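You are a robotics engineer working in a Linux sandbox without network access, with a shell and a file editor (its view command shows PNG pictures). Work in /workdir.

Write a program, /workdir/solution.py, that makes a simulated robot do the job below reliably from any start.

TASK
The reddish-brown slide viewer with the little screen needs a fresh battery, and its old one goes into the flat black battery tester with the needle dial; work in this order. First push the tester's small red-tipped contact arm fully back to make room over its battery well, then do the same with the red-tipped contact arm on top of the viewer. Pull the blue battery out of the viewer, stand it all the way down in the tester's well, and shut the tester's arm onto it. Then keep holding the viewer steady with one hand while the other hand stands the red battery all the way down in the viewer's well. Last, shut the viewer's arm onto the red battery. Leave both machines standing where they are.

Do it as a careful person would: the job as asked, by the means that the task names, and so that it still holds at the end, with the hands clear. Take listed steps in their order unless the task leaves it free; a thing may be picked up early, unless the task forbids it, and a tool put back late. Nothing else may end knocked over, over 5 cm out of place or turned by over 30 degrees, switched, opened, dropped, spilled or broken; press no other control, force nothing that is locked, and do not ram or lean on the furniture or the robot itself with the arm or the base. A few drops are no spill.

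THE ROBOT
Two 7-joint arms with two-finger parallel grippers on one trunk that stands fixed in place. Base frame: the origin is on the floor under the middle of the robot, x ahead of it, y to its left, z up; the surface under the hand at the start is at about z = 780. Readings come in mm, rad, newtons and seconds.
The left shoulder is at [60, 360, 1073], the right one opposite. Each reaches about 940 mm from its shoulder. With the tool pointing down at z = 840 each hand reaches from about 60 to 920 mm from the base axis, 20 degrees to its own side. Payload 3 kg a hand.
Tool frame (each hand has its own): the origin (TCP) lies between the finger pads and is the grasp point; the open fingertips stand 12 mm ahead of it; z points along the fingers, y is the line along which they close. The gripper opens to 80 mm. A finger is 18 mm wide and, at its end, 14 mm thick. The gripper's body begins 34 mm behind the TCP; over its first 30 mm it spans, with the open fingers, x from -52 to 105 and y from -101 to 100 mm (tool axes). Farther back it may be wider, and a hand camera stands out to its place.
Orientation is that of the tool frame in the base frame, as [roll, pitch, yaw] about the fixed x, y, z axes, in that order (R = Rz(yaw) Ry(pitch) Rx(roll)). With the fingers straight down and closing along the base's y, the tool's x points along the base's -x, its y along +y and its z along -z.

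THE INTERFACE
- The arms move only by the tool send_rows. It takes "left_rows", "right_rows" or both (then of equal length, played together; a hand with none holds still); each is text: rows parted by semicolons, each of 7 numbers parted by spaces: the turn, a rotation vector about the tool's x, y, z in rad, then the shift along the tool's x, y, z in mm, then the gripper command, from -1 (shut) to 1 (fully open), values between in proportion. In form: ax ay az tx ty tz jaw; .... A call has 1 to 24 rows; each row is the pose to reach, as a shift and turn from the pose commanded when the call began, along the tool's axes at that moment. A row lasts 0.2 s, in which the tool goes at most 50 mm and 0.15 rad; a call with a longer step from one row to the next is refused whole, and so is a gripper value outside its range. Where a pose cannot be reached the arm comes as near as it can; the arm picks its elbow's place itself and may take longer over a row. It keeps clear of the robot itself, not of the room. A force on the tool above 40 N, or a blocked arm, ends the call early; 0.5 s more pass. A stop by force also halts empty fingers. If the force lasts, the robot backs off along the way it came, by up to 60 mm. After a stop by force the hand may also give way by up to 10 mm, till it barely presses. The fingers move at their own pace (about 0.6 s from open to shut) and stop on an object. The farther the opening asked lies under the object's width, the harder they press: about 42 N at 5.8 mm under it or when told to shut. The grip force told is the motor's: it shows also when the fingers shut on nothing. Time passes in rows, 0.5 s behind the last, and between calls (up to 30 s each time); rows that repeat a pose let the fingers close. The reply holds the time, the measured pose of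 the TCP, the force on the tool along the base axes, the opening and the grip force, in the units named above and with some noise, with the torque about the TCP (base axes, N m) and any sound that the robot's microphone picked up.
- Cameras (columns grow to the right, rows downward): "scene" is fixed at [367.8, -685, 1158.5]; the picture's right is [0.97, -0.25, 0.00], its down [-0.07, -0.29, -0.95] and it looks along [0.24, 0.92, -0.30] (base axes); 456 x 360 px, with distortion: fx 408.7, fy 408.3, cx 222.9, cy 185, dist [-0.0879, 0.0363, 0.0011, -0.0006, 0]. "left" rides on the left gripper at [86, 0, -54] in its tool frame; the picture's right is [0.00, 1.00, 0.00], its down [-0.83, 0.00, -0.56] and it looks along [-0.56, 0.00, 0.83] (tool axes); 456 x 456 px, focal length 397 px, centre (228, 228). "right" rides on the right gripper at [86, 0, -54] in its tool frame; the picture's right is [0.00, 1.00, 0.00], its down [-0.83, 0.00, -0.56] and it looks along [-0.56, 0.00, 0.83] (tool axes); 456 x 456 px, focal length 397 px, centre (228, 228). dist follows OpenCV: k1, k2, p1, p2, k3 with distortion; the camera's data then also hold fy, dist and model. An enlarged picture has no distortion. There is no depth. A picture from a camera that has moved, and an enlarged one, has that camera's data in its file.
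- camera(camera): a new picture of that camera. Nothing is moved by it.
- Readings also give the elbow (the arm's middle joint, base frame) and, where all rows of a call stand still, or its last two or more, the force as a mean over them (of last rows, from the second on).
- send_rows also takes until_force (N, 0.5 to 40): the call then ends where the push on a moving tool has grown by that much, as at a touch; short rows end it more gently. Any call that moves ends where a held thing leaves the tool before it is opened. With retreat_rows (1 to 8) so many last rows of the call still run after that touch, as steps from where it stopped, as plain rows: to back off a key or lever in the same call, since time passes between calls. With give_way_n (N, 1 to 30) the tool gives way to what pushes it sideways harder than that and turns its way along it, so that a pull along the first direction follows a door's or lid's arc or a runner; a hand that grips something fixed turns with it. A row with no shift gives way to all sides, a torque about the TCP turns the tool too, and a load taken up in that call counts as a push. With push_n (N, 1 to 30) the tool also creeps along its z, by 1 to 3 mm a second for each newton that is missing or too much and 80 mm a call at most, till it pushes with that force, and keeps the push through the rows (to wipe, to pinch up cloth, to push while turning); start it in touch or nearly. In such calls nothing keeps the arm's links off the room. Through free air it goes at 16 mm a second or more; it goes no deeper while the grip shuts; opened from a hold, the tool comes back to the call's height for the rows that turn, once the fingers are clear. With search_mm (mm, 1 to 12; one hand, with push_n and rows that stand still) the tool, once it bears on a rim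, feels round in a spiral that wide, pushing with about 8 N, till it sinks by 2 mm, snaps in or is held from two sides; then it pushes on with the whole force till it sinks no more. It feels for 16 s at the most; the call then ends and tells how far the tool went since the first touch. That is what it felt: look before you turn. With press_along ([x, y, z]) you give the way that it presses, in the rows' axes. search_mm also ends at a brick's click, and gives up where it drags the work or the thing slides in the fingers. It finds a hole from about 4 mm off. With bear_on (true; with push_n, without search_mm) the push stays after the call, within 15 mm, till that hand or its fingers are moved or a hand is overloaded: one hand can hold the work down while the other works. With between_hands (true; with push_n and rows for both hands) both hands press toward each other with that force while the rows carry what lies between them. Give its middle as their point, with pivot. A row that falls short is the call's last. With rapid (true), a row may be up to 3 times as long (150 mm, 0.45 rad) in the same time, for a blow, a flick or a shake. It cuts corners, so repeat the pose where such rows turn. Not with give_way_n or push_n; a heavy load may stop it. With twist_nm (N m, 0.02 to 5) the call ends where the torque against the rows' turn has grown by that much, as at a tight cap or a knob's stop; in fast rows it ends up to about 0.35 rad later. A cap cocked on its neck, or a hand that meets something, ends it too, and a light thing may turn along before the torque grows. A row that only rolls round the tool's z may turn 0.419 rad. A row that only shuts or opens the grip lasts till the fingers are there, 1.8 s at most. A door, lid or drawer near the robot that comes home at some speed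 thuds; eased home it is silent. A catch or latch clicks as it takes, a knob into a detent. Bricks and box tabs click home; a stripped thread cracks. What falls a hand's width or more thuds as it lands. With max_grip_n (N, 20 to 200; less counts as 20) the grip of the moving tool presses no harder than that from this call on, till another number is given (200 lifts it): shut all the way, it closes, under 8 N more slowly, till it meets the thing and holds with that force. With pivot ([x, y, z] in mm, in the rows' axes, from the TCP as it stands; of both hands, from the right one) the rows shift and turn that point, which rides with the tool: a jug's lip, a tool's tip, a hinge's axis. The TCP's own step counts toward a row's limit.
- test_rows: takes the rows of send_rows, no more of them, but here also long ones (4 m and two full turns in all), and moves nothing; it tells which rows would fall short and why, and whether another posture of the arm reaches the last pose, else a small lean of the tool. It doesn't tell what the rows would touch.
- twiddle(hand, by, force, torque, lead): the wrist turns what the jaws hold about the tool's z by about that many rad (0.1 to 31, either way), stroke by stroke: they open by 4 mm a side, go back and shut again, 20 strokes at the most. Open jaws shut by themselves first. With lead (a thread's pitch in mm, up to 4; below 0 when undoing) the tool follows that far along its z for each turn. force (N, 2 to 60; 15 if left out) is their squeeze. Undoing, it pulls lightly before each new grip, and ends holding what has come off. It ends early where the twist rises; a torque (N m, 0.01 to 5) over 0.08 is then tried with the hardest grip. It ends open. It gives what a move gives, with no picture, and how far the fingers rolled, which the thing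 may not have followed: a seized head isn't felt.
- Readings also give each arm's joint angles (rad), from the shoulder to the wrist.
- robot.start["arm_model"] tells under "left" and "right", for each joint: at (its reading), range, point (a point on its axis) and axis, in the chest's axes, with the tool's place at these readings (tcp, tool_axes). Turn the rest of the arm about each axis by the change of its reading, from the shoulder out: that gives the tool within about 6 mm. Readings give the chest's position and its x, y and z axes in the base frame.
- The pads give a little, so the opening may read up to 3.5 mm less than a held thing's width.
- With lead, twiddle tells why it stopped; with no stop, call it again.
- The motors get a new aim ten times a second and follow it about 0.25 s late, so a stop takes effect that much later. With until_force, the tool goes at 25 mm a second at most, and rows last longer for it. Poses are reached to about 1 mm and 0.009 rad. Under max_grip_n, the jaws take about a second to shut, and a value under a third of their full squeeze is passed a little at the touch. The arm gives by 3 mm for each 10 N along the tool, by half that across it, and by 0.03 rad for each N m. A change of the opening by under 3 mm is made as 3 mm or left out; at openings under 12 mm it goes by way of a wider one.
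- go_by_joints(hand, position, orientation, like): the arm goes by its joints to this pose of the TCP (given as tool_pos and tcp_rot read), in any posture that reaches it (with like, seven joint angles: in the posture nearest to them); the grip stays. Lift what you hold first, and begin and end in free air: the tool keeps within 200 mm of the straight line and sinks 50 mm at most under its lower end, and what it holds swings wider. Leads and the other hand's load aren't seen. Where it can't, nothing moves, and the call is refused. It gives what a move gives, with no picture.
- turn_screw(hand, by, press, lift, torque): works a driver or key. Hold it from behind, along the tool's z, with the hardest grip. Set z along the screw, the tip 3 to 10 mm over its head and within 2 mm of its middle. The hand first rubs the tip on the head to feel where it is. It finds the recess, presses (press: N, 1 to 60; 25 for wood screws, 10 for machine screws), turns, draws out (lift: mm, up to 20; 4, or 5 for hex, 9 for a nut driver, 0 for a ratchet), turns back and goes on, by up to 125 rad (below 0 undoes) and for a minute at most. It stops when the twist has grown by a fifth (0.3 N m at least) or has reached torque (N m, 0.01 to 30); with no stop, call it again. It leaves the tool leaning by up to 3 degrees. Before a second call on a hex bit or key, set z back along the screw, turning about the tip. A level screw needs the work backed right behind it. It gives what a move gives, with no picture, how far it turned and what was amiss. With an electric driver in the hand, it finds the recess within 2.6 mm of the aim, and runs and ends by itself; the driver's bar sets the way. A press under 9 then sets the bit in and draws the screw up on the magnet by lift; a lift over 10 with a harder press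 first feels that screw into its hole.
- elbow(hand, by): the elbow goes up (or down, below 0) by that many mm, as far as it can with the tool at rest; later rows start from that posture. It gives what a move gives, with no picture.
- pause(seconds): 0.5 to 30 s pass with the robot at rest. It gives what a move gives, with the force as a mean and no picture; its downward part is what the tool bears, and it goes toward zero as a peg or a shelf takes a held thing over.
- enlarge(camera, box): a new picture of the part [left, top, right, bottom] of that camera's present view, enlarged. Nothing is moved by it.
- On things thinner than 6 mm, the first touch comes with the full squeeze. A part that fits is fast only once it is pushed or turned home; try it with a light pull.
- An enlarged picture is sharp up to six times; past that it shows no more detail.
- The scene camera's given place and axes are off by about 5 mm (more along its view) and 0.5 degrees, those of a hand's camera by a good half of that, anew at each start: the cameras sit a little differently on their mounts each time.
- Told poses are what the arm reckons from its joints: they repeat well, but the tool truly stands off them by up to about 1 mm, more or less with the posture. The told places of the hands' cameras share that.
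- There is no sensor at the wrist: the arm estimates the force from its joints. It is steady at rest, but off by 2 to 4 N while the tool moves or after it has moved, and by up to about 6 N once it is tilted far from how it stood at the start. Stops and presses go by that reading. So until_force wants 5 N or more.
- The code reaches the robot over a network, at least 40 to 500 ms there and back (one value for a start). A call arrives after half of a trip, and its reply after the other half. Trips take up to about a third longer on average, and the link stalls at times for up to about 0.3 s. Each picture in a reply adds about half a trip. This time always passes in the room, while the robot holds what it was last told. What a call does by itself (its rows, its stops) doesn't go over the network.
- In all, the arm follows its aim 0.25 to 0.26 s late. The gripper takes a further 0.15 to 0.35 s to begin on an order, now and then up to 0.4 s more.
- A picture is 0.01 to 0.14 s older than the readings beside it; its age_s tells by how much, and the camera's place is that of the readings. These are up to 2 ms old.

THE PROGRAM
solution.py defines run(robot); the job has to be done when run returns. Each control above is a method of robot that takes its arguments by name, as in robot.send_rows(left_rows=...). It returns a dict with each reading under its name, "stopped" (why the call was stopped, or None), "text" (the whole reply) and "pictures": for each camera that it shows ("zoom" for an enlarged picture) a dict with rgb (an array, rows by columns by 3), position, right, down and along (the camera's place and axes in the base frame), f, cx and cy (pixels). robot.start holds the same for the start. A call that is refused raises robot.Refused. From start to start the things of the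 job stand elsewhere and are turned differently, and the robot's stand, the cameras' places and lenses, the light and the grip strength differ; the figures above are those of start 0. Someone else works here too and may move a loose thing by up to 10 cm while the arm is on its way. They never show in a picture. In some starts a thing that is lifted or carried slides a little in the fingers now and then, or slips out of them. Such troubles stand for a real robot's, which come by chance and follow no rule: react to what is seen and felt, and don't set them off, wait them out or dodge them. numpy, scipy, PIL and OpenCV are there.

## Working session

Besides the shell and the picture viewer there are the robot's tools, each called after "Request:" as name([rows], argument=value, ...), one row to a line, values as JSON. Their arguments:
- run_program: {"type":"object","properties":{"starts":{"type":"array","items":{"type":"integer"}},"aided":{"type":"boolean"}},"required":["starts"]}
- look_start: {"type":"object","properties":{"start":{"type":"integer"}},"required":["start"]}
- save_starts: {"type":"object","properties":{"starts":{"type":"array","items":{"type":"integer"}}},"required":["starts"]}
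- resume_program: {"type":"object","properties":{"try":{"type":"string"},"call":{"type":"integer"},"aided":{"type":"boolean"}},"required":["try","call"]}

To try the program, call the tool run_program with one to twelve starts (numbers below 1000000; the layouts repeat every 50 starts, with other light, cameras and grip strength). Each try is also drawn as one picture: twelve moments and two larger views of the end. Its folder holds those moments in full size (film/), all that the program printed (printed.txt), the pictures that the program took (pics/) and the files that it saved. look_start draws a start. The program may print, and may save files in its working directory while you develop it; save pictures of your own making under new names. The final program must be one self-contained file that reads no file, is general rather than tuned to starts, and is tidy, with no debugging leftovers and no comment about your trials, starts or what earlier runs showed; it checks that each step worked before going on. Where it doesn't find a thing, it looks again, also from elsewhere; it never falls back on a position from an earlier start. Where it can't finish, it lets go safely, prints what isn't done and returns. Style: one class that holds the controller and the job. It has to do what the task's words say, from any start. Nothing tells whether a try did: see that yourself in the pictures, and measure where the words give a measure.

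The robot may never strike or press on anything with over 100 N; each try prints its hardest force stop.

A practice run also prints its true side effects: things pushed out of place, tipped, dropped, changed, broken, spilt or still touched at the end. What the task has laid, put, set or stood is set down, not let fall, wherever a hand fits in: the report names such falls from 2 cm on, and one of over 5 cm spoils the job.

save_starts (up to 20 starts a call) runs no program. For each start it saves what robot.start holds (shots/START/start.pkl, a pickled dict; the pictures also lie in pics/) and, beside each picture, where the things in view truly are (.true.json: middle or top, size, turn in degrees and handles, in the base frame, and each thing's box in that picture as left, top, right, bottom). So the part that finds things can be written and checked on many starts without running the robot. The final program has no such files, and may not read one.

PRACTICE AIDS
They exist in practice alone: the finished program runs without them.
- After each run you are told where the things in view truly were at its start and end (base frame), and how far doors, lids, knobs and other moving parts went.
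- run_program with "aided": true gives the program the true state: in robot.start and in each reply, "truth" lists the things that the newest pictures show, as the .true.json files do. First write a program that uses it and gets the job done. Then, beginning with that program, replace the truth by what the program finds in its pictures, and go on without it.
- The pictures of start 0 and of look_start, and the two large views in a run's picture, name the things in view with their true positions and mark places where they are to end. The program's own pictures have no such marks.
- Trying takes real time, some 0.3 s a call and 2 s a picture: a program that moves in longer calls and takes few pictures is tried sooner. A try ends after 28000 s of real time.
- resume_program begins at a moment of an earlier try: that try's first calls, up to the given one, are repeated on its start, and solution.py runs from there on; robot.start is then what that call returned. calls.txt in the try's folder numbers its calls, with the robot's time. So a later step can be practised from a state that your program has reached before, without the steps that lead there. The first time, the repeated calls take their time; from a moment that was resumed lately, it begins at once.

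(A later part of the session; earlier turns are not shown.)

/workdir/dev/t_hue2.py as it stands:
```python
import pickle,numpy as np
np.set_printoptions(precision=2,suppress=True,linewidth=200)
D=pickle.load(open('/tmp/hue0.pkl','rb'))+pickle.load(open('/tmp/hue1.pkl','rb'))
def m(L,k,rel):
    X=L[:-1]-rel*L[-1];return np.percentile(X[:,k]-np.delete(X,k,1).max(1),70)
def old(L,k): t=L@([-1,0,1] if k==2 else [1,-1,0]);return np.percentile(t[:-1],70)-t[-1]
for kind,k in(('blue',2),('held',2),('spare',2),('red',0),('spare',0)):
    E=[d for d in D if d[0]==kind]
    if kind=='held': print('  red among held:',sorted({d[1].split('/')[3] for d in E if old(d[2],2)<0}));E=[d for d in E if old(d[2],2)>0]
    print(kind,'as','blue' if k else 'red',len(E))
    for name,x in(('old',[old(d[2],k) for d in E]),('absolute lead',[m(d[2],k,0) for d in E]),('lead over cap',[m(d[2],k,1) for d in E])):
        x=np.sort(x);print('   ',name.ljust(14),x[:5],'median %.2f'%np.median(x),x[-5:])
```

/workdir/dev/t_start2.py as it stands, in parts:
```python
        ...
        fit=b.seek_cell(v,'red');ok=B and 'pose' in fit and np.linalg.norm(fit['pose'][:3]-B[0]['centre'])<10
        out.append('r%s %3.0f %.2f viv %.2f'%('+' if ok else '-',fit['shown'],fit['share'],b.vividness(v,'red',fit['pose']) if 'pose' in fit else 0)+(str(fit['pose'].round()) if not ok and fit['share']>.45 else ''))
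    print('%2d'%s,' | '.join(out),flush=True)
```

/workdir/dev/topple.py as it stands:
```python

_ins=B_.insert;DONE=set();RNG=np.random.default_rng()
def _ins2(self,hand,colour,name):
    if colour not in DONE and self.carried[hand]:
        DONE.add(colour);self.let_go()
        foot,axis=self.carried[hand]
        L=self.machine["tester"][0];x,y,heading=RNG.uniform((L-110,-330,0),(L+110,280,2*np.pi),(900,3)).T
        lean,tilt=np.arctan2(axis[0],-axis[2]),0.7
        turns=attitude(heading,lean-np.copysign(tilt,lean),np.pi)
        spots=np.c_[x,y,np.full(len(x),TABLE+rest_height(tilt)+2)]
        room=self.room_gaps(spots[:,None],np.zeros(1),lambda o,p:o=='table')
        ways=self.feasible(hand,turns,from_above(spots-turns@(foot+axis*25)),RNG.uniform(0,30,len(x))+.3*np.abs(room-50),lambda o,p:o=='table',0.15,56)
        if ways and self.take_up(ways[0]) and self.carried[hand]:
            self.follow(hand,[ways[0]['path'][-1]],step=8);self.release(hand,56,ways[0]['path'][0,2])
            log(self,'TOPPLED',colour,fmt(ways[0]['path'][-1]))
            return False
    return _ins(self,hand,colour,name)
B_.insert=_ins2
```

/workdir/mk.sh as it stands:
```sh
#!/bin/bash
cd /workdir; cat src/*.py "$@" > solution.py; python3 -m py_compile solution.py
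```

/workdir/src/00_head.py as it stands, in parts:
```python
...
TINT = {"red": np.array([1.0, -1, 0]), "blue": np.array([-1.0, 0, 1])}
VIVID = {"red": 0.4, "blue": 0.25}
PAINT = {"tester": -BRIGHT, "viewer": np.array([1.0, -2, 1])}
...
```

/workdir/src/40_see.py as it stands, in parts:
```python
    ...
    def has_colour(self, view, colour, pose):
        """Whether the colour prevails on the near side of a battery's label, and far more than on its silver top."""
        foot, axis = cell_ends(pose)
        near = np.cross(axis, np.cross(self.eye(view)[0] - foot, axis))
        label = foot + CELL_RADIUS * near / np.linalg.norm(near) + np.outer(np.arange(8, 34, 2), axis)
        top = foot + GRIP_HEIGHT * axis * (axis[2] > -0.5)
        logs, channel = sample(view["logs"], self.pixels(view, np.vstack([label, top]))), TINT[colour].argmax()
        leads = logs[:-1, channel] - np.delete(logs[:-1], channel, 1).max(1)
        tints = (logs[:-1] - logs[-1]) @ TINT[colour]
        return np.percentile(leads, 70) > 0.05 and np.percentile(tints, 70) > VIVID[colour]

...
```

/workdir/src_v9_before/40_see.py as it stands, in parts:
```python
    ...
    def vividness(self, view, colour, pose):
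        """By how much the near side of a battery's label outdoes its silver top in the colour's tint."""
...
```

```bash
cd /workdir/dev; export OMP_NUM_THREADS=1; cat > /tmp/h3.py <<'EOF'
exec(open('t_hue2.py').read().split('for kind')[0])
for kind,k,thr in(('red',0,.4),('blue',2,.25),('spare',0,.4),('spare',2,.25)):
    E=[d for d in D if d[0]==kind and old(d[2],k)>thr]
    x=sorted((round(m(d[2],k,0),2),round(old(d[2],k),2),d[1].split('runs/')[1][:18]) for d in E)
    print(kind,k,len(E),[(float(a),float(b),c) for a,b,c in (x[:8] if kind!='spare' else x[-6:])])
EOF
python3 /tmp/h3.py
```

```text
red 0 265 [(0.5600000023841858, 0.45, '022_start63/34_rig'), (0.5799999833106995, 0.5, '022_start63/33_rig'), (0.6200000047683716, 0.6, '031_start94/31_rig'), (0.6600000262260437, 0.6, '022_start76/30_rig'), (0.6700000166893005, 0.59, '029_start40/31_rig'), (0.6800000071525574, 0.62, '030_start40/05_rig'), (0.6899999976158142, 0.62, '024_start88/29_lef'), (0.699999988079071, 0.58, '039_start350/49_ri')]
blue 2 44 [(0.029999999329447746, 0.49, '039_start371/79_ri'), (0.05000000074505806, 0.6, '036_start366/31_le'), (0.12999999523162842, 0.29, '039_start390/31_ri'), (0.15000000596046448, 0.27, '036_start363/36_ri'), (0.17000000178813934, 0.26, '036_start366/37_ri'), (0.18000000715255737, 0.6, '039_start371/80_ri'), (0.23000000417232513, 0.35, '036_start363/30_ri'), (0.23000000417232513, 0.38, '039_start390/32_ri')]
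spare 0 5 [(0.4300000071525574, 0.41, '036_start362/02_ri'), (0.44999998807907104, 0.42, '036_start362/02_ri'), (0.47999998927116394, 0.41, '036_start355/02_ri'), (0.49000000953674316, 0.41, '027_start112/02_ri'), (0.550000011920929, 0.44, '027_start112/16_le')]
spare 2 6 [(-0.47999998927116394, 0.33, '036_start363/68_ri'), (-0.4399999976158142, 0.61, '039_start350/52_ri'), (-0.4000000059604645, 0.35, '031_start135/31_le'), (-0.3799999952316284, 0.33, '031_start90/35_lef'), (-0.36000001430511475, 0.35, '031_start90/20_lef'), (-0.3100000023841858, 0.38, '029_start40/34_lef')]
```

```bash
cd /workdir; export OMP_NUM_THREADS=1; python3 - <<'EOF'
def sub(f,a,b):
    s=open(f).read();assert s.count(a)==1,(f,a,s.count(a));open(f,'w').write(s.replace(a,b))
sub('src/40_see.py','np.percentile(leads, 70) > 0.05','np.percentile(leads, 70) > -0.1')
sub('src/40_see.py','''"""Whether the colour prevails on the near side of a battery's label, and far more than on its silver top."""''','''"""Whether the near side of a battery's label has no other colour, and far more of this than its silver top."""''')
sub('src/00_head.py','VIVID = {"red": 0.4,','VIVID = {"red": 0.45,')
s=open('dev/t_start2.py').read().replace("b.vividness(v,'red',fit['pose'])","b.has_colour(v,'red',fit['pose'])");open('dev/t_start2.py','w').write(s)
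EOF
./mk.sh; awk 'length>120' solution.py; cd dev; (python3 t_start2.py 0 > /tmp/a0.txt &  python3 t_start2.py 1 > /tmp/a1.txt; wait); sort -n /tmp/a0.txt /tmp/a1.txt
```

```text
 0 r-  81 0.18 viv 1.00 | r+  58 0.80 viv 1.00
 1 r+  45 0.87 viv 1.00 | r-  39 0.13 viv 1.00
 2 r+  58 0.87 viv 1.00 | r-  48 0.23 viv 1.00
 3 r+  25 0.80 viv 1.00 | r+  60 0.80 viv 1.00
 4 r-   9 0.45 viv 1.00[590. 127. 833.  -0.   2.] | r-   0 0.00 viv 0.00
 5 r-  38 0.22 viv 1.00 | r+  60 0.82 viv 1.00
 6 r-  45 0.20 viv 1.00 | r-  46 0.31 viv 1.00
 7 r+  58 0.84 viv 1.00 | r-   0 0.00 viv 0.00
 8 r+  49 0.66 viv 1.00 | r-   0 0.00 viv 0.00
 9 r-  43 0.22 viv 1.00 | r-  41 0.47 viv 1.00[ 550. -104.  868.    3.    2.]
10 r-  60 0.29 viv 1.00 | r-  39 0.22 viv 1.00
11 r+  52 0.80 viv 1.00 | r-   0 0.00 viv 0.00
12 r+  55 0.88 viv 1.00 | r-  37 0.09 viv 1.00
13 r-  56 0.36 viv 1.00 | r-   0 0.00 viv 0.00
14 r-  54 0.17 viv 1.00 | r-   0 0.00 viv 0.00
15 r-  73 0.11 viv 1.00 | r+  36 0.82 viv 1.00
16 r+  34 0.80 viv 1.00 | r+  60 0.86 viv 1.00
17 r-  45 0.26 viv 1.00 | r+  61 0.81 viv 1.00
18 r-   0 0.00 viv 0.00 | r-  63 0.16 viv 1.00
19 r+  54 0.65 viv 1.00 | r-  16 0.31 viv 1.00
20 r-  54 0.26 viv 1.00 | r-   0 0.00 viv 1.00
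21 r+  36 0.71 viv 1.00 | r-  39 0.39 viv 1.00
22 r+  65 0.89 viv 1.00 | r-  37 0.30 viv 1.00
23 r+  59 0.87 viv 1.00 | r-   0 0.00 viv 0.00
24 r-  59 0.33 viv 1.00 | r-  67 0.28 viv 1.00
25 r-  38 0.27 viv 1.00 | r-  13 0.40 viv 1.00
26 r-  57 0.16 viv 1.00 | r-  61 0.09 viv 1.00
27 r-   0 0.00 viv 0.00 | r-  38 0.11 viv 1.00
28 r-  66 0.26 viv 1.00 | r-  36 0.26 viv 1.00
29 r+  61 0.78 viv 1.00 | r-  64 0.13 viv 1.00
30 r+  63 0.77 viv 1.00 | r-   0 0.00 viv 0.00
31 r+  57 0.85 viv 1.00 | r-  49 0.16 viv 1.00
32 r+  27 0.78 viv 1.00 | r-   0 0.00 viv 0.00
33 r-  59 0.29 viv 1.00 | r-  11 0.07 viv 1.00
34 r+  59 0.88 viv 1.00 | r-  40 0.23 viv 1.00
35 r-  55 0.25 viv 1.00 | r-  10 0.39 viv 1.00
36 r-  43 0.28 viv 1.00 | r-   0 0.00 viv 0.00
37 r+  60 0.83 viv 1.00 | r+  62 0.88 viv 1.00
38 r-   0 0.00 viv 0.00 | r+  66 0.83 viv 1.00
39 r-  54 0.16 viv 1.00 | r+  57 0.79 viv 1.00
```

```bash
cd /workdir; export OMP_NUM_THREADS=1; rm -rf src_v10; cp -r src src_v10; ./mk.sh dev/aid.py dev/topple.py
```

```text
(no output)
```

Request:
run_program(starts=[517,371,357,361,382,373], aided=true)

```text
start 517: the program ran to its end; ended at 534 s after 254 calls; force stops 1, the hardest at 40 N; side effects: none; picture: runs/040_start517/film.png
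truly, at the start (base frame, mm): tester contact arm middle [627.0, 190.0, 846.0], turned to -0.0 degrees (shut 0.0, open 100.0); viewer contact arm middle [662.0, -47.0, 877.0], turned to 1.8 degrees (shut 0.0, open 100.0); battery middle [660.0, -54.0, 850.0], turned -9.0 degrees; tester well top [635.0, 190.0, 795.0], turned -90.0 degrees; slide viewer middle [704.0, -44.0, 827.0], turned 171.0 degrees; battery middle [546.0, -32.0, 805.0], turned -172.0 degrees; viewer battery well top [660.0, -54.0, 825.0], turned 171.0 degrees; test key middle [610.0, 252.0, 824.0], slid to -0.0 (shut 0.0, open 4.0); battery tester middle [630.0, 230.0, 812.0], turned -90.0 degrees; book plate middle [772.0, 385.0, 780.0], turned -88.0 degrees; old statement middle [772.0, 210.0, 780.0], turned -92.0 degrees; tare key middle [752.0, 536.0, 805.0], slid to -0.0 (shut 0.0, open 4.0); rechargeable battery middle [850.0, -290.0, 805.0], turned -71.0 degrees; rechargeable battery middle [850.0, -335.0, 805.0], turned -180.0 degrees; stamp pad middle [600.0, 600.0, 787.0], turned 90.0 degrees; battery middle [850.0, -380.0, 805.0], turned -157.0 degrees
truly, at the end (base frame, mm): tester contact arm middle [628.0, 190.0, 847.0], turned to 1.7 degrees (shut 0.0, open 100.0); viewer contact arm middle [662.0, -47.0, 877.0], turned to 1.6 degrees (shut 0.0, open 100.0); battery middle [635.0, 191.0, 820.0], turned -44.0 degrees; tester well top [635.0, 190.0, 795.0], turned -90.0 degrees; slide viewer middle [704.0, -44.0, 827.0], turned 171.0 degrees; battery middle [660.0, -56.0, 850.0], turned 73.0 degrees; viewer battery well top [661.0, -54.0, 825.0], turned 171.0 degrees; stamp pad middle [600.0, 600.0, 787.0], turned 90.0 degrees; test key middle [610.0, 252.0, 824.0], slid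 to -0.0 (shut 0.0, open 4.0); battery tester middle [630.0, 230.0, 812.0], turned -90.0 degrees
truly, parts that move: tester contact arm turns from 0 (shut) to 100 (open) degrees: -0 at the start, -0 to 100 on the way, 1.7 at the end; viewer contact arm turns from 0 (shut) to 100 (open) degrees: 1.8 at the start, 1.1 to 100 on the way, 1.6 at the end; test key slides from 0 (shut) to 4 (open) mm: -0 at the start, -0 to -0 on the way, -0 at the end; tare key slides from 0 (shut) to 4 (open) mm: -0 at the start, -0 to -0 on the way, -0 at the end; sorting table left drawer slides from 0 (shut) to 288 (open) mm: 0 at the start, 0 to 0 on the way, 0 at the end; viewer switch turns from 0 (shut) to 60 (open) degrees: 0 at the start, 0 to 0 on the way, 0 at the end; sorting table middle drawer slides from 0 (shut) to 288 (open) mm: 0 at the start, 0 to 0 on the way, 0 at the end

start 371: the program ran to its end; ended at 465 s after 257 calls; force stops 0; side effects: none; picture: runs/040_start371/film.png
truly, at the start (base frame, mm): tester contact arm middle [577.0, 90.0, 846.0], turned to -0.0 degrees (shut 0.0, open 100.0); viewer contact arm middle [706.0, -84.0, 877.0], turned to 1.8 degrees (shut 0.0, open 100.0); battery middle [699.0, -85.0, 850.0], turned -79.0 degrees; tester well top [585.0, 90.0, 795.0], turned -90.0 degrees; slide viewer middle [724.0, -122.0, 827.0], turned 101.0 degrees; battery middle [460.0, 87.0, 805.0], turned 146.0 degrees; viewer battery well top [699.0, -85.0, 825.0], turned 101.0 degrees; test key middle [560.0, 152.0, 824.0], slid to -0.0 (shut 0.0, open 4.0); battery tester middle [580.0, 130.0, 812.0], turned -90.0 degrees; rechargeable battery middle [800.0, -390.0, 805.0], turned -71.0 degrees; old statement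 middle [722.0, 110.0, 780.0], turned -92.0 degrees; book plate middle [722.0, 285.0, 780.0], turned -88.0 degrees; rechargeable battery middle [800.0, -435.0, 805.0], turned -180.0 degrees; staple strip middle [865.0, -280.0, 783.0], turned -90.0 degrees; rubber stamp middle [875.0, -170.0, 819.0], turned -90.0 degrees; staple strip middle [865.0, -315.0, 783.0], turned -83.0 degrees
truly, at the end (base frame, mm): tester contact arm middle [578.0, 94.0, 847.0], turned to 1.4 degrees (shut 0.0, open 100.0); viewer contact arm middle [705.0, -85.0, 877.0], turned to 1.4 degrees (shut 0.0, open 100.0); battery middle [585.0, 94.0, 820.0], turned 99.0 degrees; tester well top [585.0, 94.0, 795.0], turned -91.0 degrees; slide viewer middle [723.0, -123.0, 827.0], turned 101.0 degrees; battery middle [697.0, -86.0, 850.0], turned -100.0 degrees; viewer battery well top [698.0, -86.0, 825.0], turned 101.0 degrees; stamp pad middle [550.0, 500.0, 787.0], turned 90.0 degrees; test key middle [561.0, 156.0, 824.0], slid to -0.0 (shut 0.0, open 4.0)
truly, parts that move: tester contact arm turns from 0 (shut) to 100 (open) degrees: -0 at the start, -0 to 100 on the way, 1.4 at the end; viewer contact arm turns from 0 (shut) to 100 (open) degrees: 1.8 at the start, 1.2 to 100 on the way, 1.4 at the end; test key slides from 0 (shut) to 4 (open) mm: -0 at the start, -0 to -0 on the way, -0 at the end; tare key slides from 0 (shut) to 4 (open) mm: -0 at the start, -0 to -0 on the way, -0 at the end; viewer switch turns from 0 (shut) to 60 (open) degrees: 0 at the start, 0 to 0 on the way, 0 at the end; sorting table left drawer slides from 0 (shut) to 288 (open) mm: 0 at the start, 0 to 0 on the way, 0 at the end; sorting table middle drawer slides from 0 (shut) to 288 (open)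 mm: 0 at the start, 0 to 0 on the way, 0 at the end; repeat switch slides from 0 (shut) to 30 (open) mm: 0 at the start, 0 to 0 on the way, 0 at the end

start 357: the program ran to its end; ended at 320 s after 176 calls; force stops 0; side effects: none; picture: runs/040_start357/film.png
truly, at the start (base frame, mm): tester contact arm middle [677.0, 240.0, 846.0], turned to -0.0 degrees (shut 0.0, open 100.0); viewer contact arm middle [685.0, -142.0, 877.0], turned to 1.8 degrees (shut 0.0, open 100.0); battery middle [691.0, -147.0, 850.0], turned 50.0 degrees; tester well top [685.0, 240.0, 795.0], turned -90.0 degrees; slide viewer middle [703.0, -104.0, 827.0], turned -130.0 degrees; battery middle [722.0, 143.0, 805.0], turned -52.0 degrees; viewer battery well top [691.0, -147.0, 825.0], turned -130.0 degrees; test key middle [660.0, 302.0, 824.0], slid to -0.0 (shut 0.0, open 4.0); battery tester middle [680.0, 280.0, 812.0], turned -90.0 degrees; viewer switch middle [639.0, -102.0, 816.0], turned to 0.0 degrees (shut 0.0, open 60.0); old statement middle [822.0, 260.0, 780.0], turned -92.0 degrees
truly, at the end (base frame, mm): tester contact arm middle [680.0, 239.0, 847.0], turned to 1.4 degrees (shut 0.0, open 100.0); viewer contact arm middle [687.0, -141.0, 877.0], turned to 1.7 degrees (shut 0.0, open 100.0); battery middle [688.0, 239.0, 820.0], turned 122.0 degrees; tester well top [688.0, 240.0, 795.0], turned -88.0 degrees; slide viewer middle [705.0, -103.0, 827.0], turned -129.0 degrees; battery middle [694.0, -146.0, 850.0], turned -81.0 degrees; viewer battery well top [693.0, -146.0, 825.0], turned -129.0 degrees; stamp pad middle [650.0, 650.0, 787.0], turned 90.0 degrees
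truly, parts that move: tester contact arm turns from 0 (shut) to 100 (open) degrees: -0 at the start, -0 to 100 on the way, 1.4 at the end; viewer contact arm turns from 0 (shut) to 100 (open) degrees: 1.8 at the start, 1.1 to 100 on the way, 1.7 at the end; test key slides from 0 (shut) to 4 (open) mm: -0 at the start, -0 to -0 on the way, -0 at the end; viewer switch turns from 0 (shut) to 60 (open) degrees: 0 at the start, 0 to 0 on the way, 0 at the end; tare key slides from 0 (shut) to 4 (open) mm: -0 at the start, -0 to -0 on the way, -0 at the end; repeat switch slides from 0 (shut) to 30 (open) mm: 0 at the start, 0 to 0 on the way, 0 at the end; sorting table left drawer slides from 0 (shut) to 288 (open) mm: 0 at the start, 0 to 0 on the way, 0 at the end

start 361: the program ran to its end; ended at 356 s after 203 calls; force stops 0; side effects: none; picture: runs/040_start361/film.png
truly, at the start (base frame, mm): tester contact arm middle [627.0, 90.0, 846.0], turned to -0.0 degrees (shut 0.0, open 100.0); viewer contact arm middle [459.0, -102.0, 877.0], turned to 1.8 degrees (shut 0.0, open 100.0); battery middle [458.0, -110.0, 850.0], turned -11.0 degrees; tester well top [635.0, 90.0, 795.0], turned -90.0 degrees; slide viewer middle [502.0, -101.0, 827.0], turned 169.0 degrees; battery middle [544.0, 107.0, 805.0], turned 34.0 degrees; viewer battery well top [458.0, -110.0, 825.0], turned 169.0 degrees; test key middle [610.0, 152.0, 824.0], slid to -0.0 (shut 0.0, open 4.0); battery tester middle [630.0, 130.0, 812.0], turned -90.0 degrees; sorting table middle drawer middle [661.0, -250.0, 683.0], slid to 0.0 (shut 0.0, open 288.0); book plate middle [772.0, 285.0, 780.0], turned -88.0 degrees; rechargeable battery middle [850.0, -390.0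, 805.0], turned -71.0 degrees; old statement middle [772.0, 110.0, 780.0], turned -92.0 degrees; tare key middle [752.0, 436.0, 805.0], slid to -0.0 (shut 0.0, open 4.0); rechargeable battery middle [850.0, -435.0, 805.0], turned -180.0 degrees; stamp pad middle [600.0, 500.0, 787.0], turned 90.0 degrees
truly, at the end (base frame, mm): tester contact arm middle [628.0, 91.0, 847.0], turned to 1.5 degrees (shut 0.0, open 100.0); viewer contact arm middle [460.0, -105.0, 877.0], turned to 1.4 degrees (shut 0.0, open 100.0); battery middle [637.0, 92.0, 820.0], turned 117.0 degrees; tester well top [636.0, 92.0, 795.0], turned -90.0 degrees; slide viewer middle [503.0, -102.0, 827.0], turned 170.0 degrees; battery middle [458.0, -113.0, 850.0], turned 69.0 degrees; viewer battery well top [459.0, -112.0, 825.0], turned 170.0 degrees; stamp pad middle [600.0, 500.0, 787.0], turned 90.0 degrees
truly, parts that move: tester contact arm turns from 0 (shut) to 100 (open) degrees: -0 at the start, -0 to 100 on the way, 1.5 at the end; viewer contact arm turns from 0 (shut) to 100 (open) degrees: 1.8 at the start, 1.2 to 100 on the way, 1.4 at the end; test key slides from 0 (shut) to 4 (open) mm: -0 at the start, -0 to -0 on the way, -0 at the end; sorting table middle drawer slides from 0 (shut) to 288 (open) mm: 0 at the start, 0 to 0 on the way, 0 at the end; tare key slides from 0 (shut) to 4 (open) mm: -0 at the start, -0 to -0 on the way, -0 at the end; sorting table left drawer slides from 0 (shut) to 288 (open) mm: 0 at the start, 0 to 0 on the way, 0 at the end; viewer switch turns from 0 (shut) to 60 (open) degrees: 0 at the start, 0 to 0 on the way, 0 at the end

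start 382: the program ran to its end; ended at 429 s after 223 calls; force stops 0; side effects: none; picture: runs/040_start382/film.png
truly, at the start (base frame, mm): tester contact arm middle [627.0, 140.0, 846.0], turned to -0.0 degrees (shut 0.0, open 100.0); viewer contact arm middle [619.0, -26.0, 877.0], turned to 1.8 degrees (shut 0.0, open 100.0); battery middle [616.0, -33.0, 850.0], turned -23.0 degrees; tester well top [635.0, 140.0, 795.0], turned -90.0 degrees; slide viewer middle [660.0, -33.0, 827.0], turned 157.0 degrees; battery middle [462.0, 199.0, 805.0], turned 180.0 degrees; viewer battery well top [616.0, -33.0, 825.0], turned 157.0 degrees; test key middle [610.0, 202.0, 824.0], slid to -0.0 (shut 0.0, open 4.0); battery tester middle [630.0, 180.0, 812.0], turned -90.0 degrees; stamp pad middle [600.0, 550.0, 787.0], turned 90.0 degrees; sorting table middle drawer middle [661.0, -200.0, 683.0], slid to 0.0 (shut 0.0, open 288.0); book plate middle [772.0, 335.0, 780.0], turned -88.0 degrees; tare key middle [752.0, 486.0, 805.0], slid to -0.0 (shut 0.0, open 4.0); rechargeable battery middle [850.0, -340.0, 805.0], turned -71.0 degrees; sorting table left drawer middle [661.0, 307.0, 683.0], slid to 0.0 (shut 0.0, open 288.0); old statement middle [772.0, 160.0, 780.0], turned -92.0 degrees
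truly, at the end (base frame, mm): tester contact arm middle [631.0, 140.0, 847.0], turned to 1.4 degrees (shut 0.0, open 100.0); viewer contact arm middle [622.0, -28.0, 877.0], turned to 1.4 degrees (shut 0.0, open 100.0); battery middle [639.0, 141.0, 820.0], turned 80.0 degrees; tester well top [639.0, 140.0, 795.0], turned -88.0 degrees; slide viewer middle [664.0, -35.0, 827.0], turned 157.0 degrees; battery middle [618.0, -35.0, 850.0], turned -103.0 degrees; viewer battery well top [619.0, -34.0, 825.0], turned 157.0 degrees; test key middle [612.0, 202.0, 824.0], slid to -0.0 (shut 0.0, open 4.0)
truly, parts that move: tester contact arm turns from 0 (shut) to 100 (open) degrees: -0 at the start, -0 to 99.6 on the way, 1.4 at the end; viewer contact arm turns from 0 (shut) to 100 (open) degrees: 1.8 at the start, 1.3 to 100 on the way, 1.4 at the end; test key slides from 0 (shut) to 4 (open) mm: -0 at the start, -0 to -0 on the way, -0 at the end; sorting table middle drawer slides from 0 (shut) to 288 (open) mm: 0 at the start, 0 to 0 on the way, 0 at the end; tare key slides from 0 (shut) to 4 (open) mm: -0 at the start, -0 to -0 on the way, -0 at the end; sorting table left drawer slides from 0 (shut) to 288 (open) mm: 0 at the start, 0 to 0 on the way, 0 at the end; viewer switch turns from 0 (shut) to 60 (open) degrees: 0 at the start, 0 to 0 on the way, 0 at the end

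start 373: the program ran to its end; ended at 334 s after 177 calls; force stops 0; side effects: none; picture: runs/040_start373/film.png
truly, at the start (base frame, mm): tester contact arm middle [627.0, 140.0, 846.0], turned to -0.0 degrees (shut 0.0, open 100.0); viewer contact arm middle [651.0, -111.0, 877.0], turned to 1.8 degrees (shut 0.0, open 100.0); battery middle [657.0, -115.0, 850.0], turned 51.0 degrees; tester well top [635.0, 140.0, 795.0], turned -90.0 degrees; slide viewer middle [669.0, -72.0, 827.0], turned -129.0 degrees; battery middle [607.0, 71.0, 805.0], turned -103.0 degrees; viewer battery well top [657.0, -115.0, 825.0], turned -129.0 degrees; viewer switch middle [605.0, -70.0, 816.0], turned to 0.0 degrees (shut 0.0, open 60.0); test key middle [610.0, 202.0, 824.0], slid to -0.0 (shut 0.0, open 4.0); battery tester middle [630.0, 180.0, 812.0], turned -90.0 degrees; book plate middle [772.0, 335.0, 780.0], turned -88.0 degrees; tare key middle [752.0, 486.0, 805.0], slid to -0.0 (shut 0.0, open 4.0); stamp pad middle [600.0, 550.0, 787.0], turned 90.0 degrees; old statement middle [772.0, 160.0, 780.0], turned -92.0 degrees; letter scale middle [820.0, 530.0, 794.0], turned -95.0 degrees
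truly, at the end (base frame, mm): tester contact arm middle [631.0, 140.0, 847.0], turned to 1.4 degrees (shut 0.0, open 100.0); viewer contact arm middle [654.0, -110.0, 877.0], turned to 1.5 degrees (shut 0.0, open 100.0); battery middle [639.0, 141.0, 820.0], turned 106.0 degrees; tester well top [639.0, 140.0, 795.0], turned -88.0 degrees; slide viewer middle [672.0, -72.0, 827.0], turned -128.0 degrees; battery middle [661.0, -117.0, 850.0], turned -152.0 degrees; viewer battery well top [660.0, -115.0, 825.0], turned -128.0 degrees; test key middle [612.0, 202.0, 824.0], slid to -0.0 (shut 0.0, open 4.0)
truly, parts that move: tester contact arm turns from 0 (shut) to 100 (open) degrees: -0 at the start, -0 to 100 on the way, 1.4 at the end; viewer contact arm turns from 0 (shut) to 100 (open) degrees: 1.8 at the start, 1.2 to 100 on the way, 1.5 at the end; viewer switch turns from 0 (shut) to 60 (open) degrees: 0 at the start, 0 to 0 on the way, 0 at the end; test key slides from 0 (shut) to 4 (open) mm: -0 at the start, -0 to -0 on the way, -0 at the end; tare key slides from 0 (shut) to 4 (open) mm: -0 at the start, -0 to -0 on the way, -0 at the end; seal press lever turns from 0 (shut) to 36 (open) degrees: -0 at the start, -0 to -0 on the way, -0 at the end
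```

```bash
cd /workdir; cat runs/040_start517/printed.txt; grep -n -E "STOP|SHORT|LOST|TOPPLED|NOROUTE|REFUSED|> |grasp|release" runs/040_start517/log.txt | cut -c1-230 | head -120
```

```text
1:    0    0   0  > find_machines viewer tester
2:    0    3   1   = seek_machine #1 viewer -> fit(86 0.22 [629.9 220.3 782.7 -1.700]) ERR -30.1 274.3 2.7 yaw 91.6
3:    0    5   1   = seek_machine #1 tester -> fit(148 0.99 [635.6 192.5 780.4 -1.570]) ERR 0.6 2.5 0.4 yaw 0.0
4:    0   10   2   = seek_machine #2 viewer -> fit(0 0.00 0) 
5:    9   17   3   = overlook right 590 -190 -> True 
6:    9   19   4   = seek_machine #3 viewer -> fit(60 0.96 [664.1 -54.8 777.7 2.975]) ERR 4.1 -0.8 -2.3 yaw -0.6
7:    9   19   4  > find_cell red
8:    9   24   5   = seek_cell #4 red -> fit(24 0.32 [612.3 181.0 833.1 3.115 1.571]) ERR 66.3 213.0 28.1 tilt 90.0 TRUE 0
9:    9   31   6   = seek_cell #5 red -> fit(52 0.87 [549.7 -32.7 805.0 0.000 0.000]) ERR 3.7 -0.7 0.0 tilt 0.0 TRUE 0
10:    9   31   6  > calibrate left
11:   18   36   7   = face tester 0 (left) -> left 
15:   30   55  13   = fit_mount left tester (fit(158 0.98 [635.1 191.4 780.9 -1.569]), fit(156 0.99 [635.3 191.1 781.1 -1.569]), fit(139 0.99 [634.7 190.9 780.7 -1.570])) -> None [0.555 -0.761 0.616 -0.000 -0.003 -0.002][635.1 191
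16:   30   55  13  > calibrate right
17:   38   67  15   = face tester 0 (right) -> right 
21:   48   82  21   = fit_mount right tester (fit(141 0.99 [635.4 190.9 779.0 -1.573]), fit(145 0.94 [634.5 189.5 778.7 -1.572]), fit(145 1.00 [633.4 190.6 779.0 -1.574])) -> None [0.548 1.464 -0.337 0.000 -0.002 -0.002][634.4 190
22:   50   85  22  = face viewer 0 -> right 
24:   50   87  23  > swing tester True
25:   50   88  23   = pair_up tester _ -> (way(right c1 lean0.60), way(left c6 lean1.15)) 
26:   50   88  23   > hold way(left c6 lean1.15)
28:   61  106  28    STOP hold stopped in row 10 (left hand): the force on the tool changed by as much as was asked; the commanded pose now l short [-0.012 -0.284 -5.165] F [0.1, 0.6, 0.2]
29:   63  110  29   < hold way(left c6 lean1.15) -> True 
32:   75  141  36   = sight_arm #15 tester -> fit(33 0.95 [654.8 191.7 845.1 1.747] tell 4.4) deg 100.1 TRUE 100.0
33:   75  141  36  > swing viewer True
34:   75  141  36   = pair_up viewer _ -> (way(left c1 lean0.70), way(right c5 lean0.97)) 
35:   78  147  37   SHORT rise [0.800 0.100 7.3] F [-0.5, 0.7, -1.8]
36:   78  147  37   > hold way(right c5 lean0.97)
37:   90  169  43    STOP hold stopped in row 10 (right hand): the force on the tool changed by as much as was asked; the commanded pose now  short [-0.099 -0.561 -5.808] F [0.3, 1.6, 0.4]
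38:   92  174  44   < hold way(right c5 lean0.97) -> True 
41:  111  232  53   = sight_arm #18 viewer -> fit(32 0.72 [658.6 -73.6 874.9 1.752] tell 4.6) deg 100.4 TRUE 100.0
42:  111  232  53  > pull viewer tester
43:  111  232  53   = pair_up viewer _ -> (way(left c2 lean0.45 g[0.450 3.142]), way(right c8 lean1.05)) 
44:  114  238  54   SHORT rise [1.400 -0.500 8.6] F [-0.1, 2.5, -1.0]
45:  114  238  54   > hold way(right c8 lean1.05)
46:  119  249  58    STOP hold stopped in row 9 (right hand): the force on the tool changed by as much as was asked; the commanded pose now l short [-0.615 -0.221 -5.736] F [-0.4, 2.1, 1.8]
47:  120  254  59   < hold way(right c8 lean1.05) -> True 
49:  138  308  67   = grasp left [661.6 -53.8 850.0 0.000 0.000] 955.36 -> None w 24.4
50:  140  313  68  SHORT rise [1.600 -0.600 8.4] F [-1.0, 1.4, -1.5]
51:  150  338  72  = release left 56 912.36 -> None 
52:  150  338  72  TOPPLED blue [532.0 177.9 827.4]
53:  150  338  72  > find_cell blue
54:  150  339  73   = sight_in_well #21 blue tester -> fit(40 0.10 [632.7 189.9 820.2 0.000 0.000]) ERR 104.7 5.9 27.2 tilt 0.0 TRUE 90
55:  150  339  73   = sight_in_well #21 blue viewer -> fit(11 0.10 [659.6 -51.8 850.0 0.000 0.000]) ERR 113.6 -19.8 45.0 tilt 0.0 TRUE 0
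56:  150  342  73   = seek_cell #21 blue -> fit(82 0.09 [537.1 176.9 805.1 0.000 3.142]) ERR 9.1 -7.1 12.1 tilt 180.0 TRUE 90
57:  150  345  74   = sight_in_well #22 blue tester -> fit(4 0.00 [633.4 189.7 820.1 0.000 0.000]) ERR 105.4 5.7 27.1 tilt 0.0 TRUE 90
58:  150  345  74   = sight_in_well #22 blue viewer -> fit(6 0.00 [662.6 -55.8 850.0 0.000 0.000]) ERR 116.6 -23.8 45.0 tilt 0.0 TRUE 0
59:  150  348  74   = seek_cell #22 blue -> fit(0 0.00 0) 
60:  157  355  75   = face tester 0.20 -> left 
61:  157  357  76   = sight_in_well #23 blue tester -> fit(42 0.12 [637.8 194.7 820.2 0.000 0.000]) ERR 109.8 10.7 27.2 tilt 0.0 TRUE 90
62:  157  357  76   = sight_in_well #23 blue viewer -> fit(0 0.00 [660.6 -51.8 850.0 0.000 0.000]) ERR 114.6 -19.8 45.0 tilt 0.0 TRUE 0
63:  157  359  76   = seek_cell #23 blue -> fit(66 0.15 [542.0 171.1 805.0 0.000 3.142]) ERR 14.0 -12.9 12.0 tilt 180.0 TRUE 90
64:  161  365  77   = face viewer 0.20 -> right 
65:  161  366  78   = sight_in_well #24 blue tester -> fit(13 0.10 [636.3 192.9 820.2 0.000 0.000]) ERR 108.3 8.9 27.2 tilt 0.0 TRUE 90
66:  161  366  78   = sight_in_well #24 blue viewer -> fit(29 0.13 [658.7 -55.0 850.1 0.000 0.000]) ERR 112.7 -23.0 45.1 tilt 0.0 TRUE 0
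67:  161  369  78   = seek_cell #24 blue -> fit(29 0.03 [516.1 -13.5 804.6 0.000 0.000]) ERR -29.9 18.5 -0.4 tilt 0.0 TRUE 0
68:  168  378  79   = overlook right 590 -190 -> True 
69:  168  380  80   = sight_in_well #25 blue tester -> fit(0 0.00 [636.4 193.7 820.1 0.000 0.000]) ERR 108.4 9.7 27.1 tilt 0.0 TRUE 90
70:  168  380  80   = sight_in_well #25 blue viewer -> fit(30 0.44 [660.3 -51.4 850.0 0.000 0.000]) ERR 114.3 -19.4 45.0 tilt 0.0 TRUE 0
71:  168  383  80   = seek_cell #25 blue -> fit(56 0.30 [344.4 -400.3 805.2 0.000 3.142]) ERR -201.6 -368.3 0.2 tilt 180.0 TRUE 0
72:  174  393  81   = overlook left 590 140 -> True 
73:  174  394  82   = sight_in_well #26 blue tester -> fit(30 0.12 [636.2 192.4 820.1 0.000 0.000]) ERR 108.2 8.4 27.1 tilt 0.0 TRUE 90
74:  174  394  82   = sight_in_well #26 blue viewer -> fit(37 0.04 [662.7 -55.4 849.9 0.000 0.000]) ERR 116.7 -23.4 44.9 tilt 0.0 TRUE 0
75:  174  396  82   = seek_cell #26 blue -> fit(62 0.83 [527.9 184.0 792.7 2.430 1.571]) ERR -0.1 -0.0 -0.3 tilt 90.0 TRUE 90
76:  174  396  82  > pick blue tester
77:  181  409  84   = sight_loose #27 blue [527.9 184.0 792.7 2.430 1.571] -> fit(68 0.70 [527.7 184.6 792.7 2.427 1.571]) ERR -0.3 0.6 -0.3 tilt 90.0 TRUE 90
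78:  185  416  86   = sight_loose #28 blue [527.7 184.6 792.7 2.427 1.571] -> fit(68 0.80 [527.5 184.5 792.4 2.431 1.571]) ERR -0.5 0.5 -0.6 tilt 90.0 TRUE 90
79:  192  431  89   = grasp left [527.5 184.5 792.4 2.431 1.571] 881.67 -> None w 24.6
80:  192  431  89  > insert left blue tester
81:  192  431  89   > set_down left blue
82:  192  433  89    REFUSED left it found no way there; nothing moved from [0.061 0.138 0.391 2.574 1.042 0.094 -1.368] to [-0.125 0.509 0.477 2.082 1.286 0.973 0.701] gaps [44.9 183.8]
83:  198  448  92    = sight_load #29 blue -> fit(0 0.00 0) 
84:  203  461  93    STOP set_down stopped in row 22 (left hand): the force on the tool changed by as much as was asked; the commanded pose now l short [-0.127 0.192 -6.833] F [-0.3, 0.1, 0.7]
85:  207  467  95    = release left 46.60 904.47 -> None 
87:  207  468  96   = sight_arm #30 tester -> fit(0 0.00 [654.8 191.7 845.1 0.305] tell 43.9) deg 17.5 TRUE 100.0
88:  211  475  97   = face tester 0.50 -> left 
90:  211  476  98   = sight_arm #31 tester -> fit(34 0.58 [656.4 191.4 845.0 1.751] tell 1.8) deg 100.3 TRUE 100.0
91:  217  486 100   = face tester 0.50 -> right 
93:  217  487 101   = sight_arm #32 tester -> fit(36 0.33 [655.5 192.0 845.0 1.759] tell 3.8) deg 100.8 TRUE 100.0
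94:  221  494 102   = face tester 0.50 -> left 
96:  221  496 103   = sight_arm #33 tester -> fit(32 0.84 [656.0 191.6 845.1 1.747] tell 3.9) deg 100.1 TRUE 100.0
97:  221  496 103  < insert left blue tester -> False 
98:  221  496 103  > pick blue tester
99:  221  497 103   = pair_up tester _ -> (way(right c3 lean0.30 g[0.300 3.142]), way(left c8 lean1.21)) 
100:  228  507 106   = sight_loose #34 blue [564.4 35.0 805.0 0.869 0.000] -> fit(64 0.71 [565.2 35.9 805.2 0.869 0.000]) ERR 0.2 0.9 0.2 tilt 0.0 TRUE 0
101:  231  514 108   = sight_loose #35 blue [565.2 35.9 805.2 0.869 0.000] -> fit(68 0.76 [565.2 36.1 805.4 0.869 0.000]) ERR 0.2 1.1 0.4 tilt 0.0 TRUE 0
102:  234  519 110   = sight_loose #36 blue [565.2 36.1 805.4 0.869 0.000] -> fit(68 0.79 [565.4 36.1 805.4 0.869 0.000]) ERR 0.4 1.1 0.4 tilt 0.0 TRUE 0
103:  239  530 113   = grasp right [565.4 36.1 805.4 0.869 0.000] 910.50 -> None w 24.6
104:  239  530 113  > insert right blue tester
105:  246  545 115   > lower right blue tester
107:  246  547 116    = sight_load #37 blue -> fit(58 0.65 [635.4 191.8 904.4 3.027 0.004]) ERR 0.4 0.8 -0.6 tilt 0.2 TRUE 0
108:  250  558 118    = sight_load #38 blue -> fit(43 0.56 [635.4 191.2 850.4 3.029 0.004]) ERR 0.4 0.2 -0.6 tilt 0.2 TRUE 0
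109:  255  569 119    STOP lower stopped in row 13 (right hand): the force on the tool changed by as much as was asked; the commanded pose now  short [-0.019 -0.484 -4.283] F [-0.5, -0.8, 1.8]
110:  258  576 121    = release right 38.00 925.28 -> None 
111:  258  576 121   < lower right blue tester -> True 
113:  258  577 122   = sight_in_well #39 blue tester -> fit(34 0.50 [635.7 190.7 820.2 0.000 0.000]) ERR 0.7 -0.3 0.2 tilt 0.0 TRUE 0
114:  258  577 122  < insert right blue tester -> True 
115:  258  577 122  > swing tester False
116:  258  577 122   = pair_up tester _ -> (way(right c0 lean0.25), way(left c9 lean1.26)) 
117:  258  577 122   > hold way(left c9 lean1.26)
119:  274  601 129    STOP hold stopped in row 10 (left hand): the force on the tool changed by as much as was asked; the commanded pose now l short [-1.158 -0.278 -5.150] F [-1.4, 0.3, 2.0]
120:  276  605 130   < hold way(left c9 lean1.26) -> True 
122:  291  651 136   SHORT swing [-0.816 0.328 -5.749] F [1.1, -2.9, 9.5]
123:  292  656 137   SHORT swing [1.052 -0.710 5.638] F [-0.9, -0.8, -0.5]
125:  292  658 138   = sight_arm #42 tester -> fit(33 1.00 [655.5 191.2 845.0 0.014] tell 1.3) deg 0.8 TRUE 1.5
126:  294  663 139   SHORT rise [1.800 0.400 6.800] F [-1.2, 0.1, -1.1]
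127:  298  668 140   = face tester 0.50 -> right 
129:  298  670 141   = sight_arm #43 tester -> fit(36 0.72 [655.4 192.2 845.0 0.038] tell 3.4) deg 2.2 TRUE 1.7
130:  298  670 141  > pick red viewer
131:  298  670 141   = pair_up viewer _ -> (way(right c1 lean0.15 g[0.150 3.142]), way(left c7 lean1.03)) 
132:  304  682 144   = sight_loose #44 red [549.7 -32.7 805.0 0.000 0.000] -> fit(68 0.75 [546.2 -31.0 805.1 0.000 0.000]) ERR 0.2 1.0 0.1 tilt 0.0 TRUE 0
133:  308  689 146   = sight_loose #45 red [546.2 -31.0 805.1 0.000 0.000] -> fit(68 0.78 [546.1 -31.0 805.1 0.000 0.000]) ERR 0.1 1.0 0.1 tilt 0.0 TRUE 0
134:  311  693 148   = sight_loose #46 red [546.1 -31.0 805.1 0.000 0.000] -> fit(68 0.82 [545.9 -31.1 804.7 0.000 0.000]) ERR -0.1 0.9 -0.3 tilt 0.0 TRUE 0
135:  316  703 151   = grasp right [545.9 -31.1 804.7 0.000 0.000] 910.50 -> None w 24.6
136:  327  727 155  = release right 56 911.12 -> None 
137:  327  727 155  TOPPLED red [665.5 110.7 826.1]
138:  327  727 155  > find_cell red
139:  327  728 156   = sight_in_well #47 red viewer -> fit(0 0.00 [661.6 -51.8 850.0 0.000 0.000]) ERR -3.4 -156.8 57.0 tilt 0.0 TRUE 90
140:  327  730 156   = seek_cell #47 red -> fit(31 0.22 [623.8 187.9 833.1 3.113 1.571]) ERR -11.2 -3.1 13.1 tilt 90.0 TRUE 0
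141:  327  735 157   = sight_in_well #48 red viewer -> fit(0 0.00 [662.6 -53.8 850.0 0.000 0.000]) ERR -2.4 -158.8 57.0 tilt 0.0 TRUE 90
142:  327  739 157   = seek_cell #48 red -> fit(68 0.19 [726.7 425.8 804.7 0.000 3.142]) ERR 91.7 234.8 -15.3 tilt 180.0 TRUE 0
143:  336  747 158   = face viewer 0.20 -> right 
```

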